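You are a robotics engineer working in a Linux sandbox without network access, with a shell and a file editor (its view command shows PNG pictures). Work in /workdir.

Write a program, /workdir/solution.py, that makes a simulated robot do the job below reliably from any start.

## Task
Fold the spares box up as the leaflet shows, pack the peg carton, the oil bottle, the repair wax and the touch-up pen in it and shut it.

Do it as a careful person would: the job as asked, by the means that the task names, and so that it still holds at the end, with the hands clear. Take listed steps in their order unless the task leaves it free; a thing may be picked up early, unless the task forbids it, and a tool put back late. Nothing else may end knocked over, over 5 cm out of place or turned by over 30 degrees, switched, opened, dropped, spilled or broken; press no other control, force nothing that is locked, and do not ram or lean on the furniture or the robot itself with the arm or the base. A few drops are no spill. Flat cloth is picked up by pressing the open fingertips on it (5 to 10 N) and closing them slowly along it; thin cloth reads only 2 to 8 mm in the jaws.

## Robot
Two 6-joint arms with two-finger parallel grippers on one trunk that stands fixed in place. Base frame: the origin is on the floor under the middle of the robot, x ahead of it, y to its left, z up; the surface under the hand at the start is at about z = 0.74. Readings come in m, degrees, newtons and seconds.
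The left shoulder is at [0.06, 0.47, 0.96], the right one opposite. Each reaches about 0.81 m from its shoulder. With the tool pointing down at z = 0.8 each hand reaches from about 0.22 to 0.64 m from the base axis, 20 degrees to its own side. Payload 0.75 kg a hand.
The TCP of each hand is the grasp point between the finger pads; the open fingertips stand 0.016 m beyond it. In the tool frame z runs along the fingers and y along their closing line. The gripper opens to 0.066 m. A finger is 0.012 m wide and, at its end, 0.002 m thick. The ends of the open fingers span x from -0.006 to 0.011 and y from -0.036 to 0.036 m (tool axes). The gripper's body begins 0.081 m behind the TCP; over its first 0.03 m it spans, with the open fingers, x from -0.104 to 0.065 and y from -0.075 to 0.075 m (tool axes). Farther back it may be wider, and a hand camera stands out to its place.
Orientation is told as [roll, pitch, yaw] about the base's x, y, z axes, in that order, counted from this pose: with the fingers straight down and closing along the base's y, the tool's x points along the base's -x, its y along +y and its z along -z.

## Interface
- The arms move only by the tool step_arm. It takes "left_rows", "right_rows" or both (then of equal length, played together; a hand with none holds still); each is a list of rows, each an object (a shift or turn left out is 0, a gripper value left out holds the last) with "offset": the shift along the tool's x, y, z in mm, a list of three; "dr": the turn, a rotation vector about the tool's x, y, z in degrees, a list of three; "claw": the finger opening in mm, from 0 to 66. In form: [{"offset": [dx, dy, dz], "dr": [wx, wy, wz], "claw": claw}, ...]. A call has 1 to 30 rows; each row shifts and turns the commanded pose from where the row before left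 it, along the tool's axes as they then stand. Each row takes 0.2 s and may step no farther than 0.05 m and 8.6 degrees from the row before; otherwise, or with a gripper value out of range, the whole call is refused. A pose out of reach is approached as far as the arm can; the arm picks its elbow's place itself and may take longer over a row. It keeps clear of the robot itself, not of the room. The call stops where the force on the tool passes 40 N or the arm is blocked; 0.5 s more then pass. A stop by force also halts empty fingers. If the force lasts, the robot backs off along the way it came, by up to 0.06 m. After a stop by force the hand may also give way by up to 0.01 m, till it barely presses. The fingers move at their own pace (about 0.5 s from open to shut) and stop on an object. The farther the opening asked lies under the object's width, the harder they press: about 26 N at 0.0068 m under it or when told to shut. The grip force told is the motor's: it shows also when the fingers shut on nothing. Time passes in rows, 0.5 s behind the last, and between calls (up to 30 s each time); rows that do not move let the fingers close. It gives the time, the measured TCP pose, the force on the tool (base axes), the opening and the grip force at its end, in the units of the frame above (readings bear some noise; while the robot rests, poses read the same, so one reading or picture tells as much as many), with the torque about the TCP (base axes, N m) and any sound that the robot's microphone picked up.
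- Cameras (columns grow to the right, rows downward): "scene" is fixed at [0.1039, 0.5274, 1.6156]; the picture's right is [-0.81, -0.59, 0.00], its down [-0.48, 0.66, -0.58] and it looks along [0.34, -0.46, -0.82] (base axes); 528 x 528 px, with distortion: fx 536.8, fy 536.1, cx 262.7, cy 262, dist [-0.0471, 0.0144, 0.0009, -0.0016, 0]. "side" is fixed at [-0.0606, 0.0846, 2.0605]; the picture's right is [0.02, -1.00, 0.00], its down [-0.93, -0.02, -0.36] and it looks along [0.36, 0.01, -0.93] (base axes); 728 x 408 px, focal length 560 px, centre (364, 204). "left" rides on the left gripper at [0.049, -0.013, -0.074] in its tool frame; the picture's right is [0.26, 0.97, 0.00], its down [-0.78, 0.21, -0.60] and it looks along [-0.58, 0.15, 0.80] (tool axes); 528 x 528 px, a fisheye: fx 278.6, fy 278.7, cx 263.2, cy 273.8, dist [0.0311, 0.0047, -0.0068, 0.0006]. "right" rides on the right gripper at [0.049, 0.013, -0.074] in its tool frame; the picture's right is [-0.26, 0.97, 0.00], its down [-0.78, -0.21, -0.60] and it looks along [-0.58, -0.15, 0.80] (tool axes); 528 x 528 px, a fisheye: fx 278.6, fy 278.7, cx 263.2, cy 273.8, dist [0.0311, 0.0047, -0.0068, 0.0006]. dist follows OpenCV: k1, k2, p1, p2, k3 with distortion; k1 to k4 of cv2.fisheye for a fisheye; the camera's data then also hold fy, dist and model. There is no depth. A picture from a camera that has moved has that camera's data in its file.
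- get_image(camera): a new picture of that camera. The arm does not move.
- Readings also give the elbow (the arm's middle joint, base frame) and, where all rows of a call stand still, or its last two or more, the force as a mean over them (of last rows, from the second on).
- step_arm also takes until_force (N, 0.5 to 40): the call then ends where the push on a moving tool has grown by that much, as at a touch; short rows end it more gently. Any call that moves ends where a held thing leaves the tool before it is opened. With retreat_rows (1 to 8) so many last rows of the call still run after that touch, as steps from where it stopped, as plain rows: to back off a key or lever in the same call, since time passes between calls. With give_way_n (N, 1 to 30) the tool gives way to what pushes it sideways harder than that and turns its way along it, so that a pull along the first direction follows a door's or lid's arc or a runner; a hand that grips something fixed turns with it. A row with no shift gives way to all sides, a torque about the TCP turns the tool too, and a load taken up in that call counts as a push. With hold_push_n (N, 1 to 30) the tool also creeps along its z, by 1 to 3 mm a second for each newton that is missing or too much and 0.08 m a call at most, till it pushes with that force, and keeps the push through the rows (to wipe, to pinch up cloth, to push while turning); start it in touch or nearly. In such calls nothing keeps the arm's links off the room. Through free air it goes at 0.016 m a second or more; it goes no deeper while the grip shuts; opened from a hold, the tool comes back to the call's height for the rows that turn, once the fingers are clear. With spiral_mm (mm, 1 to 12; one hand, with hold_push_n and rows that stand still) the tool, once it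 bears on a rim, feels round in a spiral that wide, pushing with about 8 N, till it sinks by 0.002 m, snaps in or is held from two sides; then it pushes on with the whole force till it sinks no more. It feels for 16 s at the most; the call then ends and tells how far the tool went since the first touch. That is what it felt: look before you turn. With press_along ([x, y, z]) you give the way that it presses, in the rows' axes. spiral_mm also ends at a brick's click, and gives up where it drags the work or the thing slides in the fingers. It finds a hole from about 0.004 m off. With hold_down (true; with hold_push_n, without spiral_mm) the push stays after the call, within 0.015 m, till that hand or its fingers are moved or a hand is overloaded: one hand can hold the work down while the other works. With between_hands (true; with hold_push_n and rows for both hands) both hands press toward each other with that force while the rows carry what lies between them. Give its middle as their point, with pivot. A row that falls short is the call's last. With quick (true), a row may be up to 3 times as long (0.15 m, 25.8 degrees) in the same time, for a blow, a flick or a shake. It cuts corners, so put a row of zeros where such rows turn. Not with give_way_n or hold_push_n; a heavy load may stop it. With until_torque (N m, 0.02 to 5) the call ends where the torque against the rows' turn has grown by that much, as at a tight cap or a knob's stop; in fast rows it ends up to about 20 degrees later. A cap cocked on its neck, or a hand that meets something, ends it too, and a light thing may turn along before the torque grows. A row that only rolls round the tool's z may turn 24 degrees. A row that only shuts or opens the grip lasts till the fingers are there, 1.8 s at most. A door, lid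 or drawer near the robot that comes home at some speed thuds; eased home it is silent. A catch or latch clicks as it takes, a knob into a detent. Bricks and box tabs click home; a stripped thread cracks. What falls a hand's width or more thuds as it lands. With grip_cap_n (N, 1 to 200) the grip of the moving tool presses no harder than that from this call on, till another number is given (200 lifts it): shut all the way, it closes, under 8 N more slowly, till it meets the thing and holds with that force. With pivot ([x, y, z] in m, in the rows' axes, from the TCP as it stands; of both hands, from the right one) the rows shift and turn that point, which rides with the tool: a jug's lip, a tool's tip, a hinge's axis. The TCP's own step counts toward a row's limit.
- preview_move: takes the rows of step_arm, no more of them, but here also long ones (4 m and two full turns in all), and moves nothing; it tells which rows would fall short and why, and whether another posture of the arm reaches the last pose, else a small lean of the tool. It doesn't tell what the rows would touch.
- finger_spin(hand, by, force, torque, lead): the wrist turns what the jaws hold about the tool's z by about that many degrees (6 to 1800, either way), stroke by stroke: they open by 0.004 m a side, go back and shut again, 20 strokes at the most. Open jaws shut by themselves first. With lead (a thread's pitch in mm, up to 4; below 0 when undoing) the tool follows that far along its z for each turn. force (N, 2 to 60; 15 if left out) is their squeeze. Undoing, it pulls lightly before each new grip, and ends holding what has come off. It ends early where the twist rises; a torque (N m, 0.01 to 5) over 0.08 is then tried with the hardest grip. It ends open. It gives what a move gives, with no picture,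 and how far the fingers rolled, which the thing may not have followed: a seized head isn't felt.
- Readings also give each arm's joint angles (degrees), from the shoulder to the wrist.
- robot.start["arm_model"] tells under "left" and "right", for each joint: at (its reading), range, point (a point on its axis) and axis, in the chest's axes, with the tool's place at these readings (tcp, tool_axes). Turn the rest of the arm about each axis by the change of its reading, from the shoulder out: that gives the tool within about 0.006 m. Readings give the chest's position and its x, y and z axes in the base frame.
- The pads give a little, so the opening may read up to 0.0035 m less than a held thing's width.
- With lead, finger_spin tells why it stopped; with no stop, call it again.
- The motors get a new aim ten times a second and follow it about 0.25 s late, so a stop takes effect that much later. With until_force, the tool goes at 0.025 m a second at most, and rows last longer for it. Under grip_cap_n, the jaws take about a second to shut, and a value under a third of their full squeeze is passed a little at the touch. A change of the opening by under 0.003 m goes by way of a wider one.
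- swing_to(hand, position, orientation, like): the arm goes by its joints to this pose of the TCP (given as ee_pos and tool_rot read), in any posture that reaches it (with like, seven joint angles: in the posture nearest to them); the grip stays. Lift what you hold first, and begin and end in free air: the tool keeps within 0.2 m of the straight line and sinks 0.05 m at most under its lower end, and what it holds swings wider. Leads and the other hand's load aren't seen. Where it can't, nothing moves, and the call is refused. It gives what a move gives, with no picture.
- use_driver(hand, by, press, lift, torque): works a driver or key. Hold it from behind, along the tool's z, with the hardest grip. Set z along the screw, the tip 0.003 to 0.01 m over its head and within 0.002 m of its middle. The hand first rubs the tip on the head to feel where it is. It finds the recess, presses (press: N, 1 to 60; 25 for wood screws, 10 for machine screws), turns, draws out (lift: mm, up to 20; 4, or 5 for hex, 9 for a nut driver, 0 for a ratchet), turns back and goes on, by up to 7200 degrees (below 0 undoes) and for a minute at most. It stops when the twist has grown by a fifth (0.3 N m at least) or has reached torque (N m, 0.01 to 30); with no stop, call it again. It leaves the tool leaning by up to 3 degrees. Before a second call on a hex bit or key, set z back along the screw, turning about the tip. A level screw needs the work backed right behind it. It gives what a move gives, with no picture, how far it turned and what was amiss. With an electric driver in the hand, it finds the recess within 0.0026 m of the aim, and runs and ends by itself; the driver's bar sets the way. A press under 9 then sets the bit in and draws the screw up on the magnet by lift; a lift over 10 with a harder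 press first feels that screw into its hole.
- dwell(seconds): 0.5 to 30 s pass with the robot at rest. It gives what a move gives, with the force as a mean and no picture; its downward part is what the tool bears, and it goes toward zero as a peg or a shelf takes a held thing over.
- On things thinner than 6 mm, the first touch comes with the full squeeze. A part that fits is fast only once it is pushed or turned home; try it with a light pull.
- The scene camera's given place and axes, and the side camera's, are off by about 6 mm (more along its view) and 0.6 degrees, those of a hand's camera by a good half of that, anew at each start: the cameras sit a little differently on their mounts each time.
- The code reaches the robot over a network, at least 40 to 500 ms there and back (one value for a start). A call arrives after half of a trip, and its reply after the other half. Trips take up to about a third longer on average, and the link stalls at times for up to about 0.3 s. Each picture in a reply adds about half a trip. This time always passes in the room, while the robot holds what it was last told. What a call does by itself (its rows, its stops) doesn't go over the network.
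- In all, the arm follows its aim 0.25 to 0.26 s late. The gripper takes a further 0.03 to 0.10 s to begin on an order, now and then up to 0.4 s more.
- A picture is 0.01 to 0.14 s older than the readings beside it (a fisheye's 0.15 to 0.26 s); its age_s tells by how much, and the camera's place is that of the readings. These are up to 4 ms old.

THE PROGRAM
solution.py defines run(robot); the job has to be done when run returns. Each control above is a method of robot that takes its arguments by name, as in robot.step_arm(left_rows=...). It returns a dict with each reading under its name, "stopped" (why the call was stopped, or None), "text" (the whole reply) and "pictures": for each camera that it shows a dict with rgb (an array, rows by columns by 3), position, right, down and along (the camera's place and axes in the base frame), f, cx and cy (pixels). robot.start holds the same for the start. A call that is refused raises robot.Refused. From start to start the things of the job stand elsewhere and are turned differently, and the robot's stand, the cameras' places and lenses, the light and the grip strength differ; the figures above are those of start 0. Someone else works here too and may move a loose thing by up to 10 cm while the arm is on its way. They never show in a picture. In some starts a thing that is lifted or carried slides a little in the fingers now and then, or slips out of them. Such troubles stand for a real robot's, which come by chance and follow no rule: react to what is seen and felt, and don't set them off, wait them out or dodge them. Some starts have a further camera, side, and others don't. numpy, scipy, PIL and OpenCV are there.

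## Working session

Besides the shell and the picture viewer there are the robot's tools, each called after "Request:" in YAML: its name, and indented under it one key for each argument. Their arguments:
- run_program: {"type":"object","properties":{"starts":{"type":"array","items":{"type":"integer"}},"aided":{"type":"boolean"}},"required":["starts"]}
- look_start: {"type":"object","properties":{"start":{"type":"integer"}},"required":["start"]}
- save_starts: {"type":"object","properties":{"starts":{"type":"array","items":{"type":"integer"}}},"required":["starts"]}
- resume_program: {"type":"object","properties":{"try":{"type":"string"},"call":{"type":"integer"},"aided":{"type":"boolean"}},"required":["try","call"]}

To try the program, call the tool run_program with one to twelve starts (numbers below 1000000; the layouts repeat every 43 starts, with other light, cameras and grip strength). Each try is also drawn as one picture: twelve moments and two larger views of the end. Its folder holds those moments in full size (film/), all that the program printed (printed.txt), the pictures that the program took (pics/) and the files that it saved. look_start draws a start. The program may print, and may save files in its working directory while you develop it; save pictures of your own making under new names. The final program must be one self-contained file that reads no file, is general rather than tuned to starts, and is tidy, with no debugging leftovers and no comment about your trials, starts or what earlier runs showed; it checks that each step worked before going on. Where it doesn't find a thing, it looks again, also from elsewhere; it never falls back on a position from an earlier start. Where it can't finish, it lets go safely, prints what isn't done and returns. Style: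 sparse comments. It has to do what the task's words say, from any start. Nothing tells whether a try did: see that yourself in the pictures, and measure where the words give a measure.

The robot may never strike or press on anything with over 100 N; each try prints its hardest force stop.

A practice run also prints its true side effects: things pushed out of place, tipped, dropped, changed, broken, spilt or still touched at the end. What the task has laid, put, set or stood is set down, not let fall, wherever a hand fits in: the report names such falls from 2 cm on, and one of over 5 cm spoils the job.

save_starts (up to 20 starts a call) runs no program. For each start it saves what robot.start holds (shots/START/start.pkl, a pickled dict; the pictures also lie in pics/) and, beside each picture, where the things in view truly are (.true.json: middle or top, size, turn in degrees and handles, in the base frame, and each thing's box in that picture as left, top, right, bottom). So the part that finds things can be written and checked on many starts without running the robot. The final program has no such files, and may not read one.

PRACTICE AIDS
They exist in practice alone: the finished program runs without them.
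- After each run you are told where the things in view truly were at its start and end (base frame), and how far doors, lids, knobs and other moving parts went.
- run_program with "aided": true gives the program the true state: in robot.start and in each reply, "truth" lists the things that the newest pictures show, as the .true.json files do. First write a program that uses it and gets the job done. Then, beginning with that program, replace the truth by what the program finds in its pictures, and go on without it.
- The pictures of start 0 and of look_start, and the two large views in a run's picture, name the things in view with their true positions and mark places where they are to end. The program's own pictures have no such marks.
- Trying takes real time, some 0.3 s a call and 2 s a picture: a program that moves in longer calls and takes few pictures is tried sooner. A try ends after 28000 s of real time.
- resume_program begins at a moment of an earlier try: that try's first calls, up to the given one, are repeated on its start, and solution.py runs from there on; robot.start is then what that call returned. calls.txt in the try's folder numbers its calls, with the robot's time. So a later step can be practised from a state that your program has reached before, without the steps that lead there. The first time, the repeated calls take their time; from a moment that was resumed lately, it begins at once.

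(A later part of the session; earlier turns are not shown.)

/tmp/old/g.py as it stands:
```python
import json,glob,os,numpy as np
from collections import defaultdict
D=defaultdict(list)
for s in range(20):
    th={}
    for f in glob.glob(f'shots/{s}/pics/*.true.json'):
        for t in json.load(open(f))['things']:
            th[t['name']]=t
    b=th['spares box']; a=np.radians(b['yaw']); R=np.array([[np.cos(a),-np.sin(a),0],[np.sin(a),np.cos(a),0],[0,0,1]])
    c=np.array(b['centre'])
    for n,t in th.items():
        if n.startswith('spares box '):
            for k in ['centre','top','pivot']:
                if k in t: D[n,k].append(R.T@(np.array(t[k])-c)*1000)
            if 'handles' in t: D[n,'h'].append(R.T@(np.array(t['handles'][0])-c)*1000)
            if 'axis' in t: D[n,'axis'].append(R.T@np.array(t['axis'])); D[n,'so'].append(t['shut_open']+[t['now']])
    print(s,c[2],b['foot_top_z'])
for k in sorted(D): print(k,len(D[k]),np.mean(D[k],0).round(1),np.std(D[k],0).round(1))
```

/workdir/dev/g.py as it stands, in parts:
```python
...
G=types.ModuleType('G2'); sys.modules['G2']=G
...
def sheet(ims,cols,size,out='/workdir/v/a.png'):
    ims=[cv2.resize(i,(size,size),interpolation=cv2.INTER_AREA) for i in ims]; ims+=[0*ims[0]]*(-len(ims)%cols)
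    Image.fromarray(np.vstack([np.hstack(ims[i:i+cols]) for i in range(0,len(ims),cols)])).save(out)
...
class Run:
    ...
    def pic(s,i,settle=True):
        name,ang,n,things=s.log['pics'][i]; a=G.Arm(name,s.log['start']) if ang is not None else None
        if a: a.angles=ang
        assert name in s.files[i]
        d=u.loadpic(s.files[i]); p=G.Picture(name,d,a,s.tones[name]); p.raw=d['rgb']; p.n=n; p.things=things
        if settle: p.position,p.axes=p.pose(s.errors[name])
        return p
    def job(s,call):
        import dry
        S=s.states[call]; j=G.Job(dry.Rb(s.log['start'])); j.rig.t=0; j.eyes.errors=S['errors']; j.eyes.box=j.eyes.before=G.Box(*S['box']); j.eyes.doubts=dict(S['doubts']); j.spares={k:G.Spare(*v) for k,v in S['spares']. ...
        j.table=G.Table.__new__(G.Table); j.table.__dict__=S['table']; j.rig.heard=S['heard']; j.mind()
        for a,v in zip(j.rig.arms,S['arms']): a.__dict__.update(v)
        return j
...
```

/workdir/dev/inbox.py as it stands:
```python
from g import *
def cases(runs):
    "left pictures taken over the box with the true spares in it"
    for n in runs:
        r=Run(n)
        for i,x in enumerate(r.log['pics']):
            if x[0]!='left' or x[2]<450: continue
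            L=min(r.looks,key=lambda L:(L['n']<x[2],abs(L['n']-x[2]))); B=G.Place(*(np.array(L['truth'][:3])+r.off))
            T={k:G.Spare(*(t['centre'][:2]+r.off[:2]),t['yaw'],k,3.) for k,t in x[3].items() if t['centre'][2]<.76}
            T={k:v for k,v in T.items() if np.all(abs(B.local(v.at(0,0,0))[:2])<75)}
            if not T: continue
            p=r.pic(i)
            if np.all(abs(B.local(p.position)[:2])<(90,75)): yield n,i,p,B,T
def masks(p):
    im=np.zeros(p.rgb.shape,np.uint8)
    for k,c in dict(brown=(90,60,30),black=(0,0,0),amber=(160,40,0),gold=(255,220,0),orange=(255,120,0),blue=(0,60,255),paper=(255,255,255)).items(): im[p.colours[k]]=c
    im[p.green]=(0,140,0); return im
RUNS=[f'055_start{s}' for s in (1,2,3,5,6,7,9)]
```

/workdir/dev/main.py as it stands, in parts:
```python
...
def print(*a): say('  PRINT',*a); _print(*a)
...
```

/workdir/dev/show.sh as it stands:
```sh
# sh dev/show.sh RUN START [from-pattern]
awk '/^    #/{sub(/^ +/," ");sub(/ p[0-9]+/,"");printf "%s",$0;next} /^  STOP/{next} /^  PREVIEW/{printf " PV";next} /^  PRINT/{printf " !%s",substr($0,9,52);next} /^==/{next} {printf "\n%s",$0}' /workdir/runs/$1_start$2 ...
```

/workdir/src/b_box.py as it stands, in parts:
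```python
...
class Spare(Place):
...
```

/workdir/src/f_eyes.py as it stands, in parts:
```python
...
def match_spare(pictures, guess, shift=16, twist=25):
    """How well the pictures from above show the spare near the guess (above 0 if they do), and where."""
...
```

```bash
cd /workdir/dev
sh show.sh 057 13 | sed -n 1,12p | cut -c1-150;  awk '/^bring/{c++} c==1' ../runs/057_start13/trace.txt | cut -c1-170 | head -12; for s in 11 13 14 15 16 18 19; do echo == $s; sh show.sh 057 $s '^pack' | grep -v "^      " | cut -c1-140 | grep -v "^END"; sh show.sh 057 $s '^shut' | grep "^      "| tail -1; done
```

```text
  box 339,-110,-22 off [-1.1  2.8  0.1] table 184,-484 err 0,1,0,1,1,2 -2,0,0,5,0,5 peg1,1 oil-1,1 rep-2,2 tou-3,2 #61
bring 398,-140,0 !bring: stopped in row 4 (right hand): the force on t #79 t175 B347,-114,-20 d0.3,-0.0,-0.6 a0.80
bring 398,-140,0 !bring: stopped in row 6 (right hand): the force on t #95 t206 B358,-120,-16 d0.0,0.5,-0.1 a0.81
bring 398,-140,0 !bring: stopped in row 4 (right hand): the force on t #113 t237 B362,-121,-15 d0.5,-0.2,0.1 a0.82
bring 398,-140,0 !bring: stopped in row 4 (right hand): the force on t #131 t270 B367,-124,-14 d-0.2,-0.5,0.2 a0.82
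bring 398,-140,0 !bring: stopped in row 5 (right hand): the force on t #149 t302 B374,-126,-12 d-0.2,0.5,-0.6 a0.82
bring 398,-140,0 #170 t340 B399,-140,-1 d-0.5,-0.5,0.1 a0.82
ease_side -1 #190 t388 B401,-139,0 d-0.2,-0.9,-0.2 a0.81 fs0/1? ns13/14?
ease_side 1 #209 t429 B400,-138,-1 d0.0,-0.9,0.3 a0.80 fs10/11? ns18/19?
fold_side 1 #228 t481 B398,-138,-1 d-0.5,0.1,-0.1 a0.79 fs87/85? ffe-8/-8 fbe-9/-8
fold_side -1 #247 t537 B400,-138,-1 d0.2,-0.5,0.2 a0.79 ns85/85? nfe-6/-6 nbe-6/-6
fold_ear -1 -1 #266 t576 B401,-138,-1 d-0.3,-0.6,0.2 a0.79 ns76/75? nbe83/81
bring 398,-140,0
#63 t148 L-1,139,35 aim0,140,36 w0.0 F-2,2,0|R76,-187,184 aim76,-187,183 w66.0 F0,0,0|B339,-110,-22,0 
#64 t151 L0,139,4 aim0,141,6 w0.0 F3,-4,6|R75,-186,184 aim76,-186,183 w66.0 F0,0,1|B339,-111,-22,0 
#66 t154 L0,139,5 aim0,141,6 w0.0 F3,-4,5|R-2,-212,34 aim0,-214,33 w0.0 F-1,0,-1|B339,-111,-22,0 
#67 t157 L0,139,5 aim0,141,6 w0.0 F2,-3,5|R-3,-214,2 aim0,-214,3 w0.0 F0,0,1|B339,-111,-22,0 
#68 t159 L0,139,5 aim0,141,6 w0.0 F3,-3,5|R-2,-214,2 aim0,-214,3 w0.0 F0,1,3|B339,-111,-22,0 
#69 t160 L0,140,5 aim0,141,6 w0.0 F3,-4,5|R-2,-214,2 aim0,-214,3 w0.0 F-1,0,7|B339,-111,-22,0 
#70 t162 L0,140,5 aim0,140,5 w0.0 F1,-1,5|R-7,-213,3 aim-7,-213,3 w0.0 F0,0,1|B347,-115,-19,0 
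#71 t165 L0,141,75 aim1,139,75 w0.0 F1,-2,-1|R-6,-214,3 aim-7,-214,3 w0.0 F0,0,1|B347,-114,-19,0 
#72 t168 L-1,141,75 aim1,139,75 w0.0 F1,-2,-2|R-3,-215,75 aim-6,-214,75 w0.0 F1,0,1|B347,-114,-19,0 
#74 t172 L-4,130,126 aim-1,131,125 w66.0 F1,0,-1|R-3,-215,75 aim-6,-214,75 w0.0 F0,0,1|B347,-114,-19,0 
#76 t175 L-4,130,126 aim-1,131,125 w66.0 F-1,-1,0|R99,-158,119 aim96,-153,125 w65.6 F0,1,-1|B347,-114,-19,0 
== 11
pack repair wax #588 t1372 B394,-85,17 d-0.3,0.0,0.1 a0.79 rim80/81 inner68/98 fbe101/98
pack oil bottle #620 t1429 B388,-84,19 d-0.8,-0.3,-0.3 a0.78
pack touch-up pen #642 t1472 B393,-82,18 d-0.7,-0.5,-0.3 a0.79
pack peg carton #665 t1525 B393,-82,18 d-0.6,-0.5,-0.3 a0.79 rim68/81 nbe102/100
pack peg carton #688 t1573 B393,-83,18 d-0.1,-0.3,-0.4 a0.78
pack touch-up pen #710 t1620 B398,-91,17 d-0.2,-1.1,0.1 a0.78 fs90/89?
pack peg carton #732 t1658 B399,-91,17 d-0.8,-0.5,0.1 a0.79
pack peg carton #754 t1693 B398,-91,17 d-1.0,-0.6,0.0 a0.79 inner63/98
shut #779 t1740 B402,-94,17 d-0.8,-0.2,-0.2 a0.72 rim77/81 inner66/98 back90/88 lid88/92 flap42/88 fbe100/92 nbe100/92

      peg13,16/11,18,16,1 oil16,8/-50,1,16,5 rep8,-49/7,-49,14,-16 tou56,3/52,9,12,-5 !The box is folded, packed and shut.
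== 13
pack repair wax #644 t1515 B386,-84,15 d-0.4,-0.9,-0.7 a0.78
pack oil bottle #668 t1572 B385,-84,16 d-0.1,-1.2,-0.2 a0.78
pack touch-up pen #690 t1619 B389,-83,15 d-0.9,-0.9,-0.1 a0.78
pack peg carton #714 t1675 B389,-83,15 d-0.9,-0.8,0.0 a0.78
shut #739 t1732 B392,-88,14 d-0.2,-0.2,-0.6 a0.76 back88/88 lid90/95 flap65/85 fbe98/90 nbe99/91

      peg7,18/7,21,16,1 oil-51,7/-51,10,16,2 rep9,-47/6,-45,14,-85 tou57,-5/52,-2,11,0 !The box is folded, packed and shut.
== 14
pack repair wax #572 t1394 B382,-56,16 d-0.6,-0.4,-0.1 a0.77 back31/31 flap79/79 fbe99/99?
pack oil bottle #596 t1449 B382,-56,16 d-0.8,-0.4,-0.1 a0.77
pack touch-up pen #618 t1494 B387,-54,15 d-0.2,-0.1,-0.3 a0.78
pack peg carton #642 t1545 B387,-54,15 d-0.2,-0.1,-0.3 a0.79 nbe99/100
shut #667 t1601 B389,-56,15 d0.1,-0.7,-0.7 a0.77 back88/88 lid90/94 flap70/86 fbe99/92 fw79/92? nbe99/92

      peg7,14/8,14,16,0 oil-49,5/-47,6,16,0 rep2,-48/3,-48,14,28 tou53,4/53,6,11,-1 !The box is folded, packed and shut.
== 15
pack repair wax #619 t1353 B389,-84,17 d0.0,-0.4,0.3 a0.68 back32/32 nbe96/100
pack oil bottle #641 t1396 B389,-84,17 d0.0,-0.6,-0.7 a0.70 nbe101/100
pack touch-up pen #664 t1444 B393,-82,16 d0.2,-0.1,-0.7 a0.72
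pack peg carton #687 t1493 B393,-82,16 d0.0,-0.2,-0.7 a0.73
shut #712 t1546 B396,-87,16 d0.0,-0.5,-0.1 a0.73 back88/88 lid91/95 flap50/85 fbe98/90 nbe102/90 nw78/94?

      peg8,20/8,23,16,1 oil-49,2/-51,5,16,4 rep5,-45/5,-45,14,-54 tou56,0/55,3,11,1 !The box is folded, packed and shut.
== 16
pack repair wax #601 t1445 B392,-83,18 d0.5,0.9,0.4 a0.71
pack oil bottle #624 t1499 B388,-82,19 d0.2,1.2,0.6 a0.71
pack touch-up pen #646 t1548 B392,-80,18 d0.5,1.2,0.7 a0.73
pack peg carton !pack: stopped in row 16 (left hand): the held thing  #666 t1591 B392,-80,18 d0.5,1.4,0.7 a0.73 fbe102/99
pack peg carton #692 t1650 B392,-80,18 d0.4,1.4,0.7 a0.72
pack peg carton #715 t1706 B392,-80,18 d0.4,1.2,0.7 a0.71
pack peg carton !pack: stopped in row 9 (left hand): the held thing l #732 t1741 B392,-80,18 d0.5,1.3,0.7 a0.73
shut #757 t1793 B393,-84,19 d-0.0,1.1,0.4 a0.73 back88/88 lid90/94 flap68/86 fbe101/90 fw92/95 nbe100/90 nw76/94

      peg6,19/5,26,16,0 oil13,23/-50,2,16,4 rep8,-47/8,-44,14,80 tou57,2/54,8,11,-4 !The box is folded, packed and shut.
== 18
pack repair wax #642 t1505 B386,-81,17 d0.3,-1.2,0.1 a0.81 flap78/80 fbe95/98?
pack oil bottle #665 t1559 B384,-82,17 d-0.3,-1.2,-0.1 a0.81 fbe98/98?
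pack touch-up pen #688 t1609 B389,-80,15 d0.5,-1.0,0.3 a0.80 fs90/89? fbe101/98?
pack peg carton #710 t1658 B389,-80,15 d0.6,-1.0,0.3 a0.80
shut #735 t1710 B392,-85,15 d0.6,-0.5,0.3 a0.76 back88/88 lid90/95 flap63/85 fbe100/90 nbe100/90 nw78/93?

      peg11,18/11,21,16,0 oil-47,1/-47,4,16,3 rep6,-46/6,-47,14,-22 tou56,-5/56,1,11,1 !The box is folded, packed and shut.
== 19
pack repair wax !pack: the left hand has no way to carry the repair w #674 t1603 B402,-83,12 d0.3,-1.2,0.6 a0.76 inner81/94 back31/31
     
bring 355,-30,20 #686 t1626 B358,-32,19 d0.1,-0.9,0.2 a0.77 rim59/85 ns93/92?
pack repair wax #710 t1681 B357,-33,19 d-0.1,-1.3,0.3 a0.78 rim61/85 inner77/94
pack oil bottle #732 t1726 B356,-33,19 d-0.4,-1.1,0.5 a0.82
pack touch-up pen #754 t1771 B359,-31,19 d0.3,-1.5,-0.1 a0.81
pack peg carton #777 t1825 B358,-31,19 d-0.1,-1.6,-0.1 a0.83 flap78/80 fbe99/97?
shut #802 t1883 B361,-34,18 d-1.0,-1.0,0.2 a0.77 back90/88 lid88/93 flap70/87 fbe99/92 nbe101/93 nw83/96?

      peg11,14/10,15,16,-1 oil-47,0/-48,1,16,0 rep10,-46/7,-47,14,86 tou58,-5/53,-4,11,2 !The box is folded, packed and shut.
```

```bash
cd /workdir/dev; export OMP_NUM_THREADS=1 OPENBLAS_NUM_THREADS=1; grep -h STOP ../runs/057_start{11,16,18}/dev.txt | cut -c1-60; cat > tr.sh <<'E'
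# sh tr.sh RUN START FROM TO
awk -v a=$3 -v b=$4 '{ if (match($0,/^#[0-9]+/)) {n=substr($0,RSTART+1,RLENGTH-1)+0} ; if (n>=a && n<=b) print}' /workdir/runs/$1_start$2/trace.txt | cut -c1-200
E
sh show.sh 057 19 ease_front | sed '/^pack/,$d' | cut -c1-150
cat > /tmp/y.py <<'E'
from inbox import *
ims=[]
for s,n in((11,665),(16,692)):
    r=Run(f'057_start{s}'); L=[L for L in r.looks if L['n']==n][0]; p=r.pic(L['pic']-4); t=p.things['oil bottle']; S=r.job(n).spares['oil bottle']
    print(G.match_spare([p],G.Spare(*t['centre'][:2],t['yaw'],'oil bottle',3)),G.match_spare([p],S)); ims+=[p.raw,masks(p)]
sheet(ims,4,400)
E
python3 - < /tmp/y.py
```

```text
  STOP 449 stopped in row 3 (left hand): the force on the to
  STOP 367 stopped in row 2 (left hand): the force on the to
  STOP 658 stopped in row 16 (left hand): the held thing lef
  STOP 724 stopped in row 9 (left hand): the held thing left
  STOP 509 stopped in row 10 (left hand): the force on the t
ease_front #263 t565 B401,-139,-1 d0.1,0.0,0.1 a0.78 front9/8 fs87/85? fbe77/79
bring 370,-125,-5 #274 t586 B369,-123,-5 d0.4,0.5,0.6 a0.79 fbe80/79 ns88/87?
raise_front !raise_front: the hands have no room side by side #281 t596 B369,-123,-5 d0.2,0.6,0.6 a0.80 nbe78/81
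bring 370,-125,-5 #292 t616 B368,-123,-5 d0.2,0.2,0.2 a0.79 fs87/86?
raise_front !raise_front: the hands have no room side by side #299 t625 B367,-123,-5 d0.0,0.3,0.2 a0.80 ffe83/81
bring 370,-140,-8 #310 t646 B369,-138,-9 d0.0,0.3,0.4 a0.83 fs87/86? nbe82/81
raise_front #330 t700 B372,-142,-11 d0.2,-0.1,-0.3 a0.83 front35/34 fs83/82?
crease_rim #349 t756 B372,-142,-11 d-0.3,-0.4,0.5 a0.81 front25/25 rim43/46 inner5/1 ffe80/81
roll_front #377 t850 B371,-143,-10 d0.2,0.4,0.6 a0.80 front89/90 rim65/80 inner87/99 fs90/89? ffe83/90 nfe83/90
press_front #389 t869 B371,-144,-10 d-0.3,-0.6,0.5 a0.80 rim67/84 inner89/95
bring 370,-100,-3 #400 t890 B372,-100,-4 d0.2,-0.3,0.6 a0.77 fbe76/78 ns92/92?
pinch_ear 1 -1 #420 t941 B372,-100,-4 d0.4,0.1,0.5 a0.78 inner92/95 fbe97/99
pinch_ear -1 -1 #439 t990 B371,-101,-4 d-0.1,-0.7,0.1 a0.78 nbe97/101
raise_back #455 t1046 B371,-103,-4 d0.2,0.2,0.2 a0.71 back39/39
bend far wing #477 t1122 B370,-103,-5 d-0.5,0.2,-0.3 a0.73 fw81/79
wring far wing #496 t1179 B371,-106,-4 d-0.1,0.3,0.4 a0.72 rim64/84 fw95/95
bring 390,-80,18 #507 t1201 B389,-77,17 d-0.7,-0.8,-0.2 a0.75 fs93/92?
bend near wing #529 t1273 B389,-80,17 d-0.2,-0.5,0.2 a0.76 inner87/95 ffe86/90? nw79/78
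wring near wing PV PV PV !wring: the right hand has no free way #546 t1307 B391,-84,17 d-0.4,-0.5,0.2 a0.77 rim67/84
bring 390,-80,18 #557 t1328 B390,-82,17 d-0.4,-1.0,0.5 a0.76 ns93/92?
wring near wing PV PV PV !wring: the right hand has no free way #574 t1360 B391,-83,17 d-0.2,-0.8,0.3 a0.76 fbe94/98?
bring 380,-65,22 #585 t1381 B381,-67,21 d0.2,-0.5,-0.2 a0.74 rim70/84 inner83/95 ns93/92? nbe100/100
wring near wing PV PV PV !wring: the right hand has no free way #602 t1413 B384,-73,22 d0.2,-0.6,0.0 a0.76 fbe98/98?
bring 400,-70,12 #613 t1434 B399,-68,13 d-0.5,-0.8,0.4 a0.72 ns93/92?
wring near wing PV #634 t1493 B400,-79,12 d-0.1,-0.3,0.6 a0.78 rim60/85 fbe96/97? nw94/96
bend flap
  SHORT 636 [[25.3, 16.0, 0.0, 97.0, -78.1, -0.8, 14.9]] #656 t1565 B402,-83,12 d0.4,-1.1,0.5 a0.78 rim54/85 back31/39? flap81/80
(np.float64(0.10353477264294886), Spare(x=np.float64(0.351), y=np.float64(-0.097), yaw=np.float64(-66.1590909090909), name='oil bottle', floor=3)) (np.float64(0.2387408178042928), Spare(x=np.float64(0.40068750000000025), y=np.float64(-0.06868749999999951), yaw=np.float64(194.45154019534183), name='oil bottle', floor=np.float64(3.0)))
(np.float64(0.15039682882901761), Spare(x=np.float64(0.348), y=np.float64(-0.094), yaw=np.float64(-70.58264462809917), name='oil bottle', floor=3)) (np.float64(0.26906562804779666), Spare(x=np.float64(0.3999375000000003), y=np.float64(-0.060062499999999505), yaw=np.float64(142.2839969947408), name='oil bottle', floor=np.float64(3.0)))
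```

View /workdir/v/a.png

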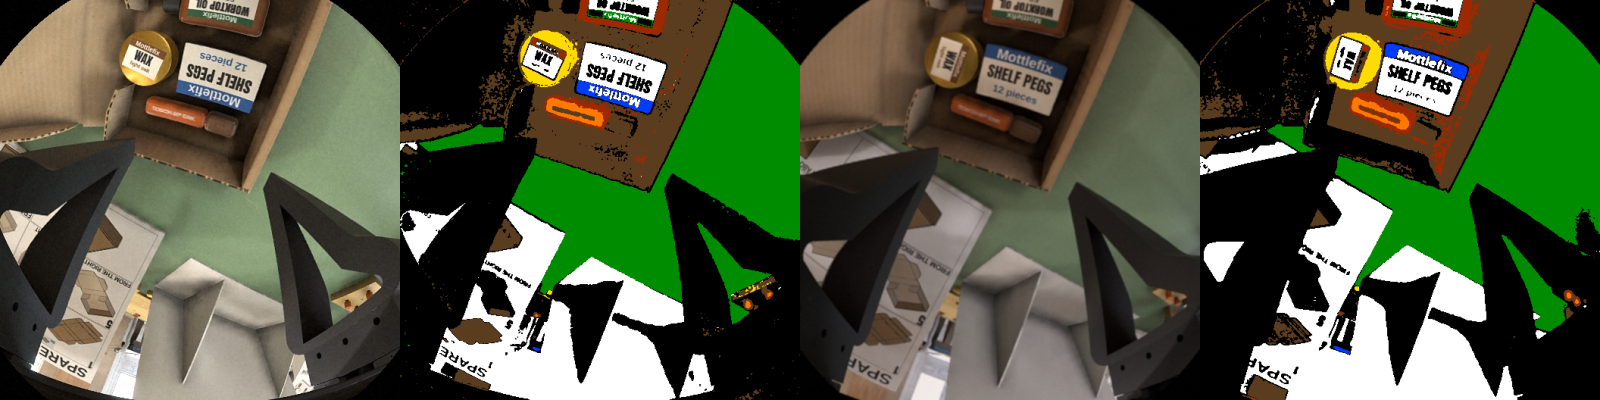

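```bash
cd /workdir/dev; grep -h PREVIEW ../runs/05[57]_start*/dev.txt | cut -c1-160 | sort | uniq -c | sort -rn | head -20; grep -h -B0 SHORT ../runs/05[57]_start*/dev.txt;  sh tr.sh 057 11 443 451; sh tr.sh 057 16 362 372; sh tr.sh 057 18 495 511; sh show.sh 057 19 | head -2 | tail -1
```

```text
      2   PREVIEW right hand would fall short: row 8, 9, 10 (row 8: the arm can't take that pose from this posture; short by 0.038 m and 11.0 degrees; another posture o
      2   PREVIEW right hand would fall short: row 7, 8, 9 (row 7: the arm can't take that pose from this posture; short by 0.036 m and 11.0 degrees; another posture of
      1   PREVIEW right hand would fall short: row 9, 10, 11, 12 (row 9: the arm can't take that pose from this posture; short by 0.008 m and 3.0 degrees; another postu
      1   PREVIEW right hand would fall short: row 9 (row 9: the arm can't take that pose from this posture; short by 0.036 m and 11.0 degrees; another posture of the a
      1   PREVIEW right hand would fall short: row 9 (row 9: the arm can't take that pose from this posture; short by 0.028 m and 9.0 degrees; another posture of the ar
      1   PREVIEW right hand would fall short: row 9 (row 9: the arm can't take that pose from this posture; short by 0.026 m and 8.0 degrees; another posture of the ar
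      1   PREVIEW right hand would fall short: row 8, 9, 10 (row 8: the arm can't take that pose from this posture; short by 0.058 m and 17.0 degrees; another posture o
      1   PREVIEW right hand would fall short: row 8, 9, 10 (row 8: the arm can't take that pose from this posture; short by 0.037 m and 11.0 degrees; another posture o
      1   PREVIEW right hand would fall short: row 8, 9, 10 (row 8: the arm can't take that pose from this posture; short by 0.036 m and 11.0 degrees; another posture o
      1   PREVIEW right hand would fall short: row 8 (row 8: the arm can't take that pose from this posture; short by 0.037 m and 11.0 degrees; another posture of the a
      1   PREVIEW right hand would fall short: row 8 (row 8: the arm can't take that pose from this posture; short by 0.016 m and 5.0 degrees; another posture of the ar
      1   PREVIEW right hand would fall short: row 8 (row 8: the arm can't take that pose from this posture; short by 0.013 m and 4.0 degrees; another posture of the ar
      1   PREVIEW right hand would fall short: row 8 (row 8: the arm can't take that pose from this posture; short by 0.01 m and 3.0 degrees; another posture of the arm
      1   PREVIEW right hand would fall short: row 7, 8, 9, 10, 11 (row 7: the arm can't take that pose from this posture; short by 0.034 m and 10.0 degrees; another po
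      1   PREVIEW right hand would fall short: row 7, 8, 9, 10, 11 (row 7: the arm can't take that pose from this posture; short by 0.033 m and 10.0 degrees; another po
      1   PREVIEW right hand would fall short: row 7, 8, 9 (row 7: the arm can't take that pose from this posture; short by 0.074 m and 21.0 degrees; another posture of
      1   PREVIEW right hand would fall short: row 7 (row 7: the arm can't take that pose from this posture; short by 0.036 m and 11.0 degrees; another posture of the a
      1   PREVIEW right hand would fall short: row 6, 7, 8, 9, 10 (row 6: the arm can't take that pose from this posture; short by 0.075 m and 21.0 degrees; another pos
      1   PREVIEW right hand would fall short: row 6 (row 6: the arm can't take that pose from this posture; short by 0.072 m and 21.0 degrees; another posture of the a
      1   PREVIEW right hand would fall short: row 6 (row 6: the arm can't take that pose from this posture; short by 0.051 m and 15.0 degrees; another posture of the a
  SHORT 527 [[11.4, 24.1, 0.0, 96.2, -46.0, 0.6, 34.8]]
--
  SHORT 573 [[11.3, 24.0, 0.0, 96.6, -45.3, 0.9, 29.1]]
--
  SHORT 533 [[0.3, 7.2, 0.0, 118.0, -37.6, 1.1, -95.9]]
--
  SHORT 352 [[28.1, 10.6, 0.0, 120.1, -61.2, -0.1, 9.3]]
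--
  SHORT 441 [[12.2, 23.9, 0.0, 97.6, -50.8, 0.7, 39.0]]
--
  SHORT 636 [[25.3, 16.0, 0.0, 97.0, -78.1, -0.8, 14.9]]
#443 t987 L3,72,2 aim3,72,2 w8.3 F-2,5,16|R123,-228,120 aim125,-229,123 w44.0 F-4,0,1|B371,-104,-2,0 
#444 t989 L3,72,2 aim3,72,2 w8.3 F-3,4,15|R123,-229,120 aim125,-229,123 w44.0 F-3,1,1|B371,-104,-2,0 
#445 t996 L2,72,2 aim2,72,2 w8.3 F-1,2,15|R81,-186,112 aim83,-187,117 w1.9 F1,1,1|B372,-104,-2,0 lid2 fw95
#446 t999 L2,72,2 aim2,72,2 w8.3 F-2,3,15|R67,-190,108 aim69,-192,111 w2.0 F1,0,-1|B372,-104,-2,0 lid-3 flap-9 fw138
#447 t1004 L2,72,2 aim2,72,2 w8.3 F0,0,16|R67,-190,108 aim69,-192,111 w2.0 F1,0,0|B372,-104,-2,0 
#448 t1009 L2,72,2 aim2,72,2 w8.3 F1,0,15|R94,-207,148 aim95,-206,152 w24.0 F-2,-1,0|B372,-104,-2,0 lid-0 flap-1 fw78
#449 t1011 L2,76,3 aim2,75,3 w19.2 F1,-2,1|R93,-203,148 aim93,-203,148 w24.0 F0,0,0|B373,-108,-2,0 
#450 t1014 L0,79,73 aim1,80,75 w32.1 F2,-3,0|R93,-199,148 aim93,-199,148 w24.0 F1,0,0|B373,-112,-2,0 
#362 t822 L-13,71,10 aim-4,75,15 w8.4 F-1,-4,16|R21,-28,5 aim21,-28,5 w0.0 F3,2,11|B374,-129,-7,0 ns88 fs88 inner108 rim72
#363 t825 L-8,72,2 aim-4,69,11 w22.6 F1,-3,9|R21,-28,5 aim21,-28,5 w0.0 F1,1,11|B374,-129,-7,0 inner103 rim76
#364 t829 L-7,71,3 aim0,73,11 w8.7 F0,-2,9|R21,-28,5 aim23,-30,5 w0.0 F1,2,10|B372,-127,-6,0 rim78
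#365 t832 L-3,71,2 aim0,68,11 w22.2 F2,-3,8|R21,-27,5 aim23,-29,5 w0.0 F0,1,11|B372,-128,-6,0 inner101
#366 t836 L-4,72,2 aim0,73,7 w8.7 F0,2,13|R20,-28,5 aim23,-30,5 w0.0 F2,2,9|B372,-127,-6,0 click, clickrim80
#367 t838 L-1,79,5 aim-2,79,5 w43.1 F-2,6,0|R21,-27,5 aim21,-27,5 w0.0 F-1,0,4|B372,-128,-6,0 inner99
#368 t841 L-7,75,76 aim-2,77,75 w65.9 F-1,1,-1|R20,-28,5 aim20,-28,5 w0.0 F0,0,1|B373,-127,-6,0 
#369 t844 L-7,75,76 aim-2,77,75 w65.9 F0,0,0|R20,-28,75 aim20,-28,75 w0.0 F0,0,0|B373,-127,-6,0 
#371 t849 L-12,149,127 aim-9,149,125 w65.9 F-1,0,0|R19,-28,75 aim20,-28,75 w0.0 F-1,0,0|B373,-127,-6,0 
#495 t1134 L4,72,6 aim6,72,5 w8.1 F0,0,15|R61,-176,91 aim63,-183,89 w35.1 F2,5,0|B368,-113,-3,0 
#496 t1139 L4,72,5 aim6,72,5 w8.1 F-1,0,14|R92,-212,145 aim93,-212,147 w66.1 F0,0,-1|B368,-113,-3,0 fw83 lid0
#497 t1142 L2,75,72 aim3,74,75 w32.2 F0,1,0|R91,-210,147 aim91,-210,147 w66.1 F-2,0,-1|B369,-115,-3,0 
#499 t1148 L2,75,73 aim3,74,75 w32.2 F0,-1,-1|R-12,-146,125 aim-13,-147,125 w66.1 F1,0,0|B369,-115,-3,0 
#501 t1153 L-9,153,125 aim-9,153,125 w66.1 F0,0,0|R-12,-147,125 aim-13,-147,125 w66.1 F1,1,-1|B369,-115,-3,0 nbe100
wring far wing
#506 t1159 L-9,153,125 aim-9,153,125 w66.1 F0,0,-1|R-11,-152,172 aim-11,-151,170 w66.1 F-2,-1,1|B369,-115,-3,0 
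#508 t1165 L4,73,63 aim5,73,65 w36.0 F0,0,0|R-11,-152,172 aim-11,-151,170 w66.1 F0,0,0|B369,-115,-3,0 
#509 t1168 L5,71,6 aim5,72,5 w8.1 F-1,2,2|R-11,-153,172 aim-11,-154,172 w66.1 F-1,1,0|B369,-113,-3,0 
#510 t1172 L5,73,73 aim5,72,75 w32.2 F-1,2,-1|R-11,-152,172 aim-11,-153,172 w66.1 F-1,-1,-1|B369,-114,-3,0 
set_aside peg carton #78 t122 B444,-138,-1 d-0.0,-0.3,-0.0 a0.73
```

```bash
cd /workdir && wc -l src/*.py && cat src/a_base.py src/b_box.py src/c_arm.py
```

```text
   69 src/a_base.py
  144 src/b_box.py
  152 src/c_arm.py
  165 src/d_rig.py
  161 src/e_picture.py
  240 src/f_eyes.py
  114 src/g_hands.py
  329 src/h_steps.py
  170 src/i_pack.py
  189 src/j_job.py
 1733 total
"""Fold the spares box, pack the four spares in it and shut it."""
import itertools
from dataclasses import dataclass, replace

import cv2
import numpy as np
from scipy import ndimage
from scipy.optimize import least_squares
from scipy.spatial import ConvexHull, cKDTree
from scipy.spatial.transform import Rotation

TABLE = 0.74
MM = 0.001
UP = np.array([0.0, 0.0, 1.0])


class Failed(Exception):
    """A step did not work."""


class NoRoom(Failed):
    """A hand can't get at its work where the box now stands."""


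class FellShort(Failed):
    """An arm did not get to the pose it was sent to."""


def turn(vector):
    return cv2.Rodrigues(np.asarray(vector, float))[0]


def turn_between(a, b):
    return Rotation.from_matrix(a.T @ b).as_rotvec()


def rx(degrees):
    return turn(np.radians([degrees, 0, 0]))


def ry(degrees):
    return turn(np.radians([0, degrees, 0]))


def rz(degrees):
    return turn(np.radians([0, 0, degrees]))


def cos(degrees):
    return np.cos(np.radians(degrees))


def sin(degrees):
    return np.sin(np.radians(degrees))


def norm(v):
    return np.linalg.norm(v, axis=-1)


def unit(v):
    v = np.asarray(v, float)
    return v / (norm(v)[..., None] + 1e-12)


def corners(xs, ys, zs):
    return np.array(list(itertools.product(xs, ys, zs)), float)


# The box's frame, in mm: x to the far side wall, y to the front wall, z up from the table.
CARD = 3.0
HALF_X, HALF_Y, WALL, LID = 91.5, 76.6, 48.2, 142.2


def mirrored(half):
    return half + [(-x, y) for x, y in reversed(half)]


def blank_panels():
    """Each panel's parent, crease (a point, and the way out from it) and flat outline."""
    panels = {
        'base': (None, (0, 0), (1, 0), mirrored([(91.5, -76.6), (91.5, 76.6)])),
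        'front': ('base', (0, 76.6), (0, 1), mirrored([(92.5, 76.6), (92.5, 124.8)])),
        'rim': ('front', (0, 124.8), (0, 1), mirrored([(88.8, 124.8), (88.8, 131.4)])),
        'inner': ('rim', (0, 131.4), (0, 1), mirrored([(88.8, 131.4), (85.8, 175.8)])),
        'back': ('base', (0, -76.6), (0, -1), mirrored([(92.5, -124.8), (92.5, -76.6)])),
        'lid': ('back', (0, -124.8), (0, -1), mirrored([(87.7, -267), (87.7, -124.8)])),
        'flap': ('lid', (0, -267), (0, -1), mirrored([(71, -307), (82, -267)])),
    }
    for s, tag in ((1, 'far'), (-1, 'near')):
        for name, parent, point, out, outline in (
            ('side', 'base', (91.5, 0), (1, 0), [(91.5, -73.3), (139.8, -73.3), (139.8, 73.3), (91.5, 73.3)]),
            ('front ear', f'{tag} side', (116, 73.3), (0, 1),
             [(94.5, 73.3), (137.6, 73.3), (137.6, 112.5), (127.5, 131.7), (94.5, 131.7)]),
            ('back ear', f'{tag} side', (116, -73.3), (0, -1),
             [(94.5, -127.2), (128, -127.2), (137.6, -109), (137.6, -73.3), (94.5, -73.3)]),
            ('wing', 'lid', (87.7, -195), (1, 0),
             [(87.7, -259.5), (127.2, -245), (127.2, -172), (116, -151), (104, -138), (96, -132), (87.7, -130)]),
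            ('tab', 'inner', (50, 175.8), (0, 1), [(31, 175.8), (69, 175.8), (65, 178.6), (35, 178.6)]),
        ):
            panels[f'{tag} {name}'] = (parent, (s * point[0], point[1]), (s * out[0], out[1]),
                                       [(s * x, y) for x, y in outline[::s]])
    return panels


def inside(outline, points, margin=0.0):
    sides = ConvexHull(outline).equations
    return np.all(points[:, :2] @ sides[:, :2].T + sides[:, 2] <= margin, axis=1)


def grid(outline):
    ticks = [np.linspace(a, b, int((b - a) / 4) + 2) for a, b in zip(np.min(outline, 0), np.max(outline, 0))]
    points = corners(*ticks, [0])
    return points[inside(outline, points, 1)] * MM


PANELS = blank_panels()
GRIDS = {name: grid(panel[3]) for name, panel in PANELS.items()}
SIDE = {1: 'far', -1: 'near'}


def ear(s, end):
    return f"{SIDE[s]} {'front' if end > 0 else 'back'} ear"


@dataclass
class Place:
    x: float
    y: float
    yaw: float

    @property
    def axes(self):
        return rz(self.yaw)

    def at(self, x, y, z):
        return np.array([self.x, self.y, TABLE]) + self.axes @ [x, y, z] * MM

    def local(self, point):
        return (point - [self.x, self.y, TABLE]) @ self.axes / MM

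    def moved(self, x, y, yaw):
        return replace(self, x=self.x + x * MM, y=self.y + y * MM, yaw=self.yaw + yaw)


@dataclass
class Box(Place):
    folds: dict

    def folded(self, folds):
        return replace(self, folds={**self.folds, **folds})

    def frames(self):
        """For each panel, the motion from the flat blank's middle plane (m) to the base frame."""
        frames = {None: (self.axes, self.at(0, 0, CARD / 2))}
        for name, (parent, point, out, _) in PANELS.items():
            rot, shift = frames[parent]
            fold = turn(np.radians(self.folds.get(name, 0.0)) * np.array([out[1], -out[0], 0.0]))
            pivot = np.array([*point, 0.0]) * MM
            frames[name] = (rot @ fold, shift + rot @ (pivot - fold @ pivot))
        return frames

    def on(self, panel, x, y, z=0.0):
        rot, shift = self.frames()[panel]
        return rot @ [x, y, z] * MM + shift

    def raised(self, *but):
        """What a hand has to keep clear of: the raised card, but for the named panels."""
        if self.folds.get('inner', 0) > 70:
            but += ('near front ear', 'far front ear')
        points = self.points(*but)
        return cKDTree(points[points[:, 2] > TABLE + 0.012]), 0.009

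    def points(self, *but):
        return np.vstack([GRIDS[name] @ rot.T + shift for name, (rot, shift) in self.frames().items()
                          if name and name not in but])

    def marks(self):
        points = self.local(self.points())[::15] * MM
        return points, np.zeros(len(points), int)


def block(x, y, z):
    return corners(*(np.linspace(a, b, int((b - a) / step) + 1) for (a, b), step in zip((x, y, z), (4.5, 4.5, 7))))


def disc(radius, z):
    points = block((-radius, radius), (-radius, radius), z)
    return points[norm(points[:, :2]) < radius + 1]


SIZES = {'peg carton': (66, 44, 26), 'oil bottle': (82, 34, 26), 'repair wax': (52, 52, 23), 'touch-up pen': (92, 19, 17)}
# The parts of each spare, with their colours. The very first colour tells it from other things.
LOOKS = {
    'peg carton': {('blue', 'paper'): block((-31, 31), (-20, 20), (3, 24)), ('paper',): block((-31, 31), (-20, 9), (26, 26))},
    'oil bottle': {('amber', 'paper'): block((-39, 24), (-15, 15), (4, 22)),
                   ('black',): block((28, 40), (-7, 7), (6, 20)), ('paper',): block((-32, 17), (-11, 5), (26, 26))},
    'repair wax': {('gold', 'paper'): disc(24, (3, 21)), ('paper',): block((-7, 7), (-7, 7), (23, 23))},
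    'touch-up pen': {('orange',): block((-44, 15), (-7, 7), (5, 12)), ('brown',): block((19, 44), (-7, 7), (5, 12))},
}


@dataclass
class Spare(Place):
    name: str
    floor: float = 0.0

    def marks(self):
        parts = list(LOOKS[self.name].values())
        return (np.vstack(parts) + self.floor * UP) * MM, np.repeat(np.arange(len(parts)), [len(part) for part in parts])

    def points(self):
        return self.marks()[0] @ self.axes.T + self.at(0, 0, 0)
TIP = np.array([0.0025, 0.0, 0.016])
UPPER_ARM = np.array([0.0595, 0.0, 0.3])
FOREARM, HAND, REACH = 0.3, 0.1998, 0.601
LOW = np.radians([-170, -100, 12, -168, -100, -168])
HIGH = np.radians([170, 67.5, 172, 168, 121, 168])
STIFFNESS = np.array([55, 265, 240, 40, 125, 10.0])
FRICTION = np.radians([0.2, 0.92, 0.45, 0.25, 0.3, 0.3])
SAG = np.radians([0, 0.3, 0, 0, 0.15, 0])
DOWN = np.diag([-1.0, 1.0, -1.0])
OPEN = 66.0


def hand_parts(side, claw):
    """Convex parts of a hand, from the middle between its fingertips."""
    finger = np.vstack([corners((-3, 8), (0, 2.2), [16]), corners((-20, 16), (3, 18), [-20]),
                        corners((-31, 25), (6, 27), [-50]), corners((-22, 17), (7, 27), [-78])]) + [0, claw / 2, 0]
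    parts = [
        finger, finger * [1, -1, 1],
        corners((-20, 15), (-75, 75), (-103, -79)),
        corners((-35, 20), (-25, 25), (-135, -100)),
        corners((-70, -30), (-12, 12), (-130, -110)),
        np.array([[x, y, z] for x, z in ((-117, -118), (-100, -91), (-62, -110), (-78, -138)) for y in (-22, 22)]),
        corners((40, 65), (-13 * side - 11, -13 * side + 11), (-97, -74)),
        np.array([[34 * cos(a), 34 * sin(a), z] for a in range(0, 360, 45) for z in (-135, -222)]),
    ]
    return [part * MM - TIP for part in parts]


@dataclass
class Way:
    """A waypoint of the fingertips; what is left out stays as it was."""
    at: np.ndarray = None
    axes: np.ndarray = None
    claw: float = None
    push: tuple = (0, 0, 0)
    rows: int = 1
    pace: float = 30
    by_joints: np.ndarray = None


class Arm:
    def __init__(self, name, reading):
        self.name = name
        self.side = 1 if name == 'left' else -1
        self.shoulder = np.array([0.06, 0.47 * self.side, 0.96])
        self.error, self.sag = np.zeros(6), SAG
        self.claw = OPEN
        self.read(reading)
        self.take_over()

    def read(self, reading):
        s, name = self.side, self.name
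        self.tcp = np.array(reading[f'{name}_ee_pos'])
        self.tool = Rotation.from_euler('xyz', reading[f'{name}_tool_rot'], degrees=True).as_matrix() @ DOWN
        self.angles = np.radians(np.delete(reading[f'{name}_joint angles'], 2)) * [-s, 1, 1, -s, 1, -s]
        self.width = reading[f'{name}_grip_width'] / MM
        self.force = np.array(reading[f'{name}_force'])

    def take_over(self):
        """Go on from the measured pose."""
        self.command = (self.tcp, self.tool)
        self.joints = self.angles + self.error
        self.slack = np.zeros(6)
        self.trim = np.zeros(6)
        self.push = np.zeros(3)

    def learn_sag(self):
        """At rest in free air: what the joints lag beyond their friction is sag, and so is a share of the rest."""
        lag = self.angles + self.error - self.joints
        self.sag = np.clip(self.sag + lag - 0.8 * np.clip(lag, -FRICTION - 0.004, FRICTION + 0.004), -0.04, 0.04)

    def forward(self, q):
        frames = [rz(np.degrees(q[0]))]
        for axis, angle in zip((ry, ry, rz, ry, rz), np.degrees(q[1:])):
            frames.append(frames[-1] @ axis(angle))
        elbow = self.shoulder + frames[1] @ UPPER_ARM
        wrist = elbow + frames[2][:, 2] * FOREARM
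        tip = wrist + frames[5] @ (TIP + HAND * UP)
        axes = np.array([frame[:, k] for frame, k in zip(frames, (2, 1, 1, 2, 1, 2))])
        levers = np.cross(axes, tip - [self.shoulder, self.shoulder, elbow, wrist, wrist, wrist])
        return tip, frames[5], levers

    def inverse(self, tip, axes, like):
        """The joint angles nearest to the given ones, or None."""
        d = tip - axes @ (TIP + HAND * UP) - self.shoulder
        upper, far = norm(UPPER_ARM), norm(d)
        if far > REACH:
            return None
        slope = np.arctan2(np.hypot(d[0], d[1]), d[2])
        q0 = np.arctan2(d[1], d[0])
        q1 = slope - np.arccos((upper ** 2 + far ** 2 - FOREARM ** 2) / (2 * upper * far))
        q1 -= np.arctan2(UPPER_ARM[0], UPPER_ARM[2])
        q2 = slope + np.arccos((FOREARM ** 2 + far ** 2 - upper ** 2) / (2 * FOREARM * far)) - q1
        w = (rz(np.degrees(q0)) @ ry(np.degrees(q1 + q2))).T @ axes
        options = [np.array([q0, q1, q2, np.arctan2(s * w[1, 2], s * w[0, 2]), s * np.arccos(np.clip(w[2, 2], -1, 1)),
                             np.arctan2(s * w[2, 1], -s * w[2, 0])]) for s in (1, -1)]
        options = [q for q in options if np.all(q > LOW) and np.all(q < HIGH)]
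        return min(options, key=lambda q: norm(q - like), default=None)

    def pose(self, error=None):
        """Where the fingertips truly are, and the hand's axes."""
        told, told_axes, _ = self.forward(self.angles)
        tip, axes, _ = self.forward(self.angles + (self.error if error is None else error))
        return tip + self.tcp + self.tool @ TIP - told, axes @ told_axes.T @ self.tool

    def aim(self):
        return self.forward(self.joints)[:2]

    def path(self, ways, q=None, claw=None):
        """Joint angles, opening and push for each row, or None where the arm can't follow."""
        q, claw, push = self.joints if q is None else q, self.claw if claw is None else claw, self.push
        steps = []
        for way in ways:
            q0, (tip, axes, _) = q, self.forward(q)
            claw = claw if way.claw is None else way.claw
            if way.by_joints is not None:
                poses = [self.forward(q0 + (way.by_joints - q0) * t) for t in np.linspace(0, 1, 7)]
                shift = 6 * max(norm(a[0] - b[0]) for a, b in zip(poses, poses[1:]))
                spin = 6 * max(norm(turn_between(a[1], b[1])) for a, b in zip(poses, poses[1:]))
                spin = max(spin, np.abs(way.by_joints - q0).max() / 2)
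            else:
                line = np.zeros(3) if way.at is None else way.at - tip
                twist = np.zeros(3) if way.axes is None else turn_between(axes, way.axes)
                shift, spin = norm(line), norm(twist)
            count = int(np.ceil(max(way.rows, shift / MM / way.pace, np.degrees(spin) / 6.5)))
            for t in np.arange(1, count + 1) / count:
                if way.by_joints is not None:
                    q = q0 + (way.by_joints - q0) * t
                else:
                    before, q = q, self.inverse(tip + line * t, axes @ turn(twist * t), q)
                    if q is None or np.abs(q - before).max() > 0.6:
                        return None
                steps.append((q, claw, push + (way.push - push) * t))
            push = np.array(way.push, float)
        return steps

    def row(self, last, q, push, limits=(np.inf, np.inf)):
        """The row from one commanded pose to the next, which makes up for the joints' softness and errors."""
        tip, axes, _ = self.forward(q - self.error - self.sag + self.forward(q)[2] @ push / STIFFNESS)
        shift, twist = last[1].T @ (tip - axes @ TIP - last[0]), turn_between(last[1], axes)
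        share = 1 / max(1, norm(shift) / limits[0], np.degrees(norm(twist)) / limits[1])
        return ({'offset': (shift * share / MM).tolist(), 'dr': np.degrees(twist * share).tolist()},
                (last[0] + last[1] @ shift * share, last[1] @ turn(twist * share)))

    def rows(self, steps):
        rows = []
        for i, (q, claw, push) in enumerate(steps):
            self.slack = np.clip(self.slack + (q - self.joints) / np.radians(0.25), -1, 1) * (i < len(steps) - 1)
            self.joints, self.claw, self.push = q, claw, push
            row, self.command = self.row(self.command, q + FRICTION * self.slack + self.trim, push, (0.049, 8.5))
            rows.append({**row, 'claw': float(claw)})
        return rows
```

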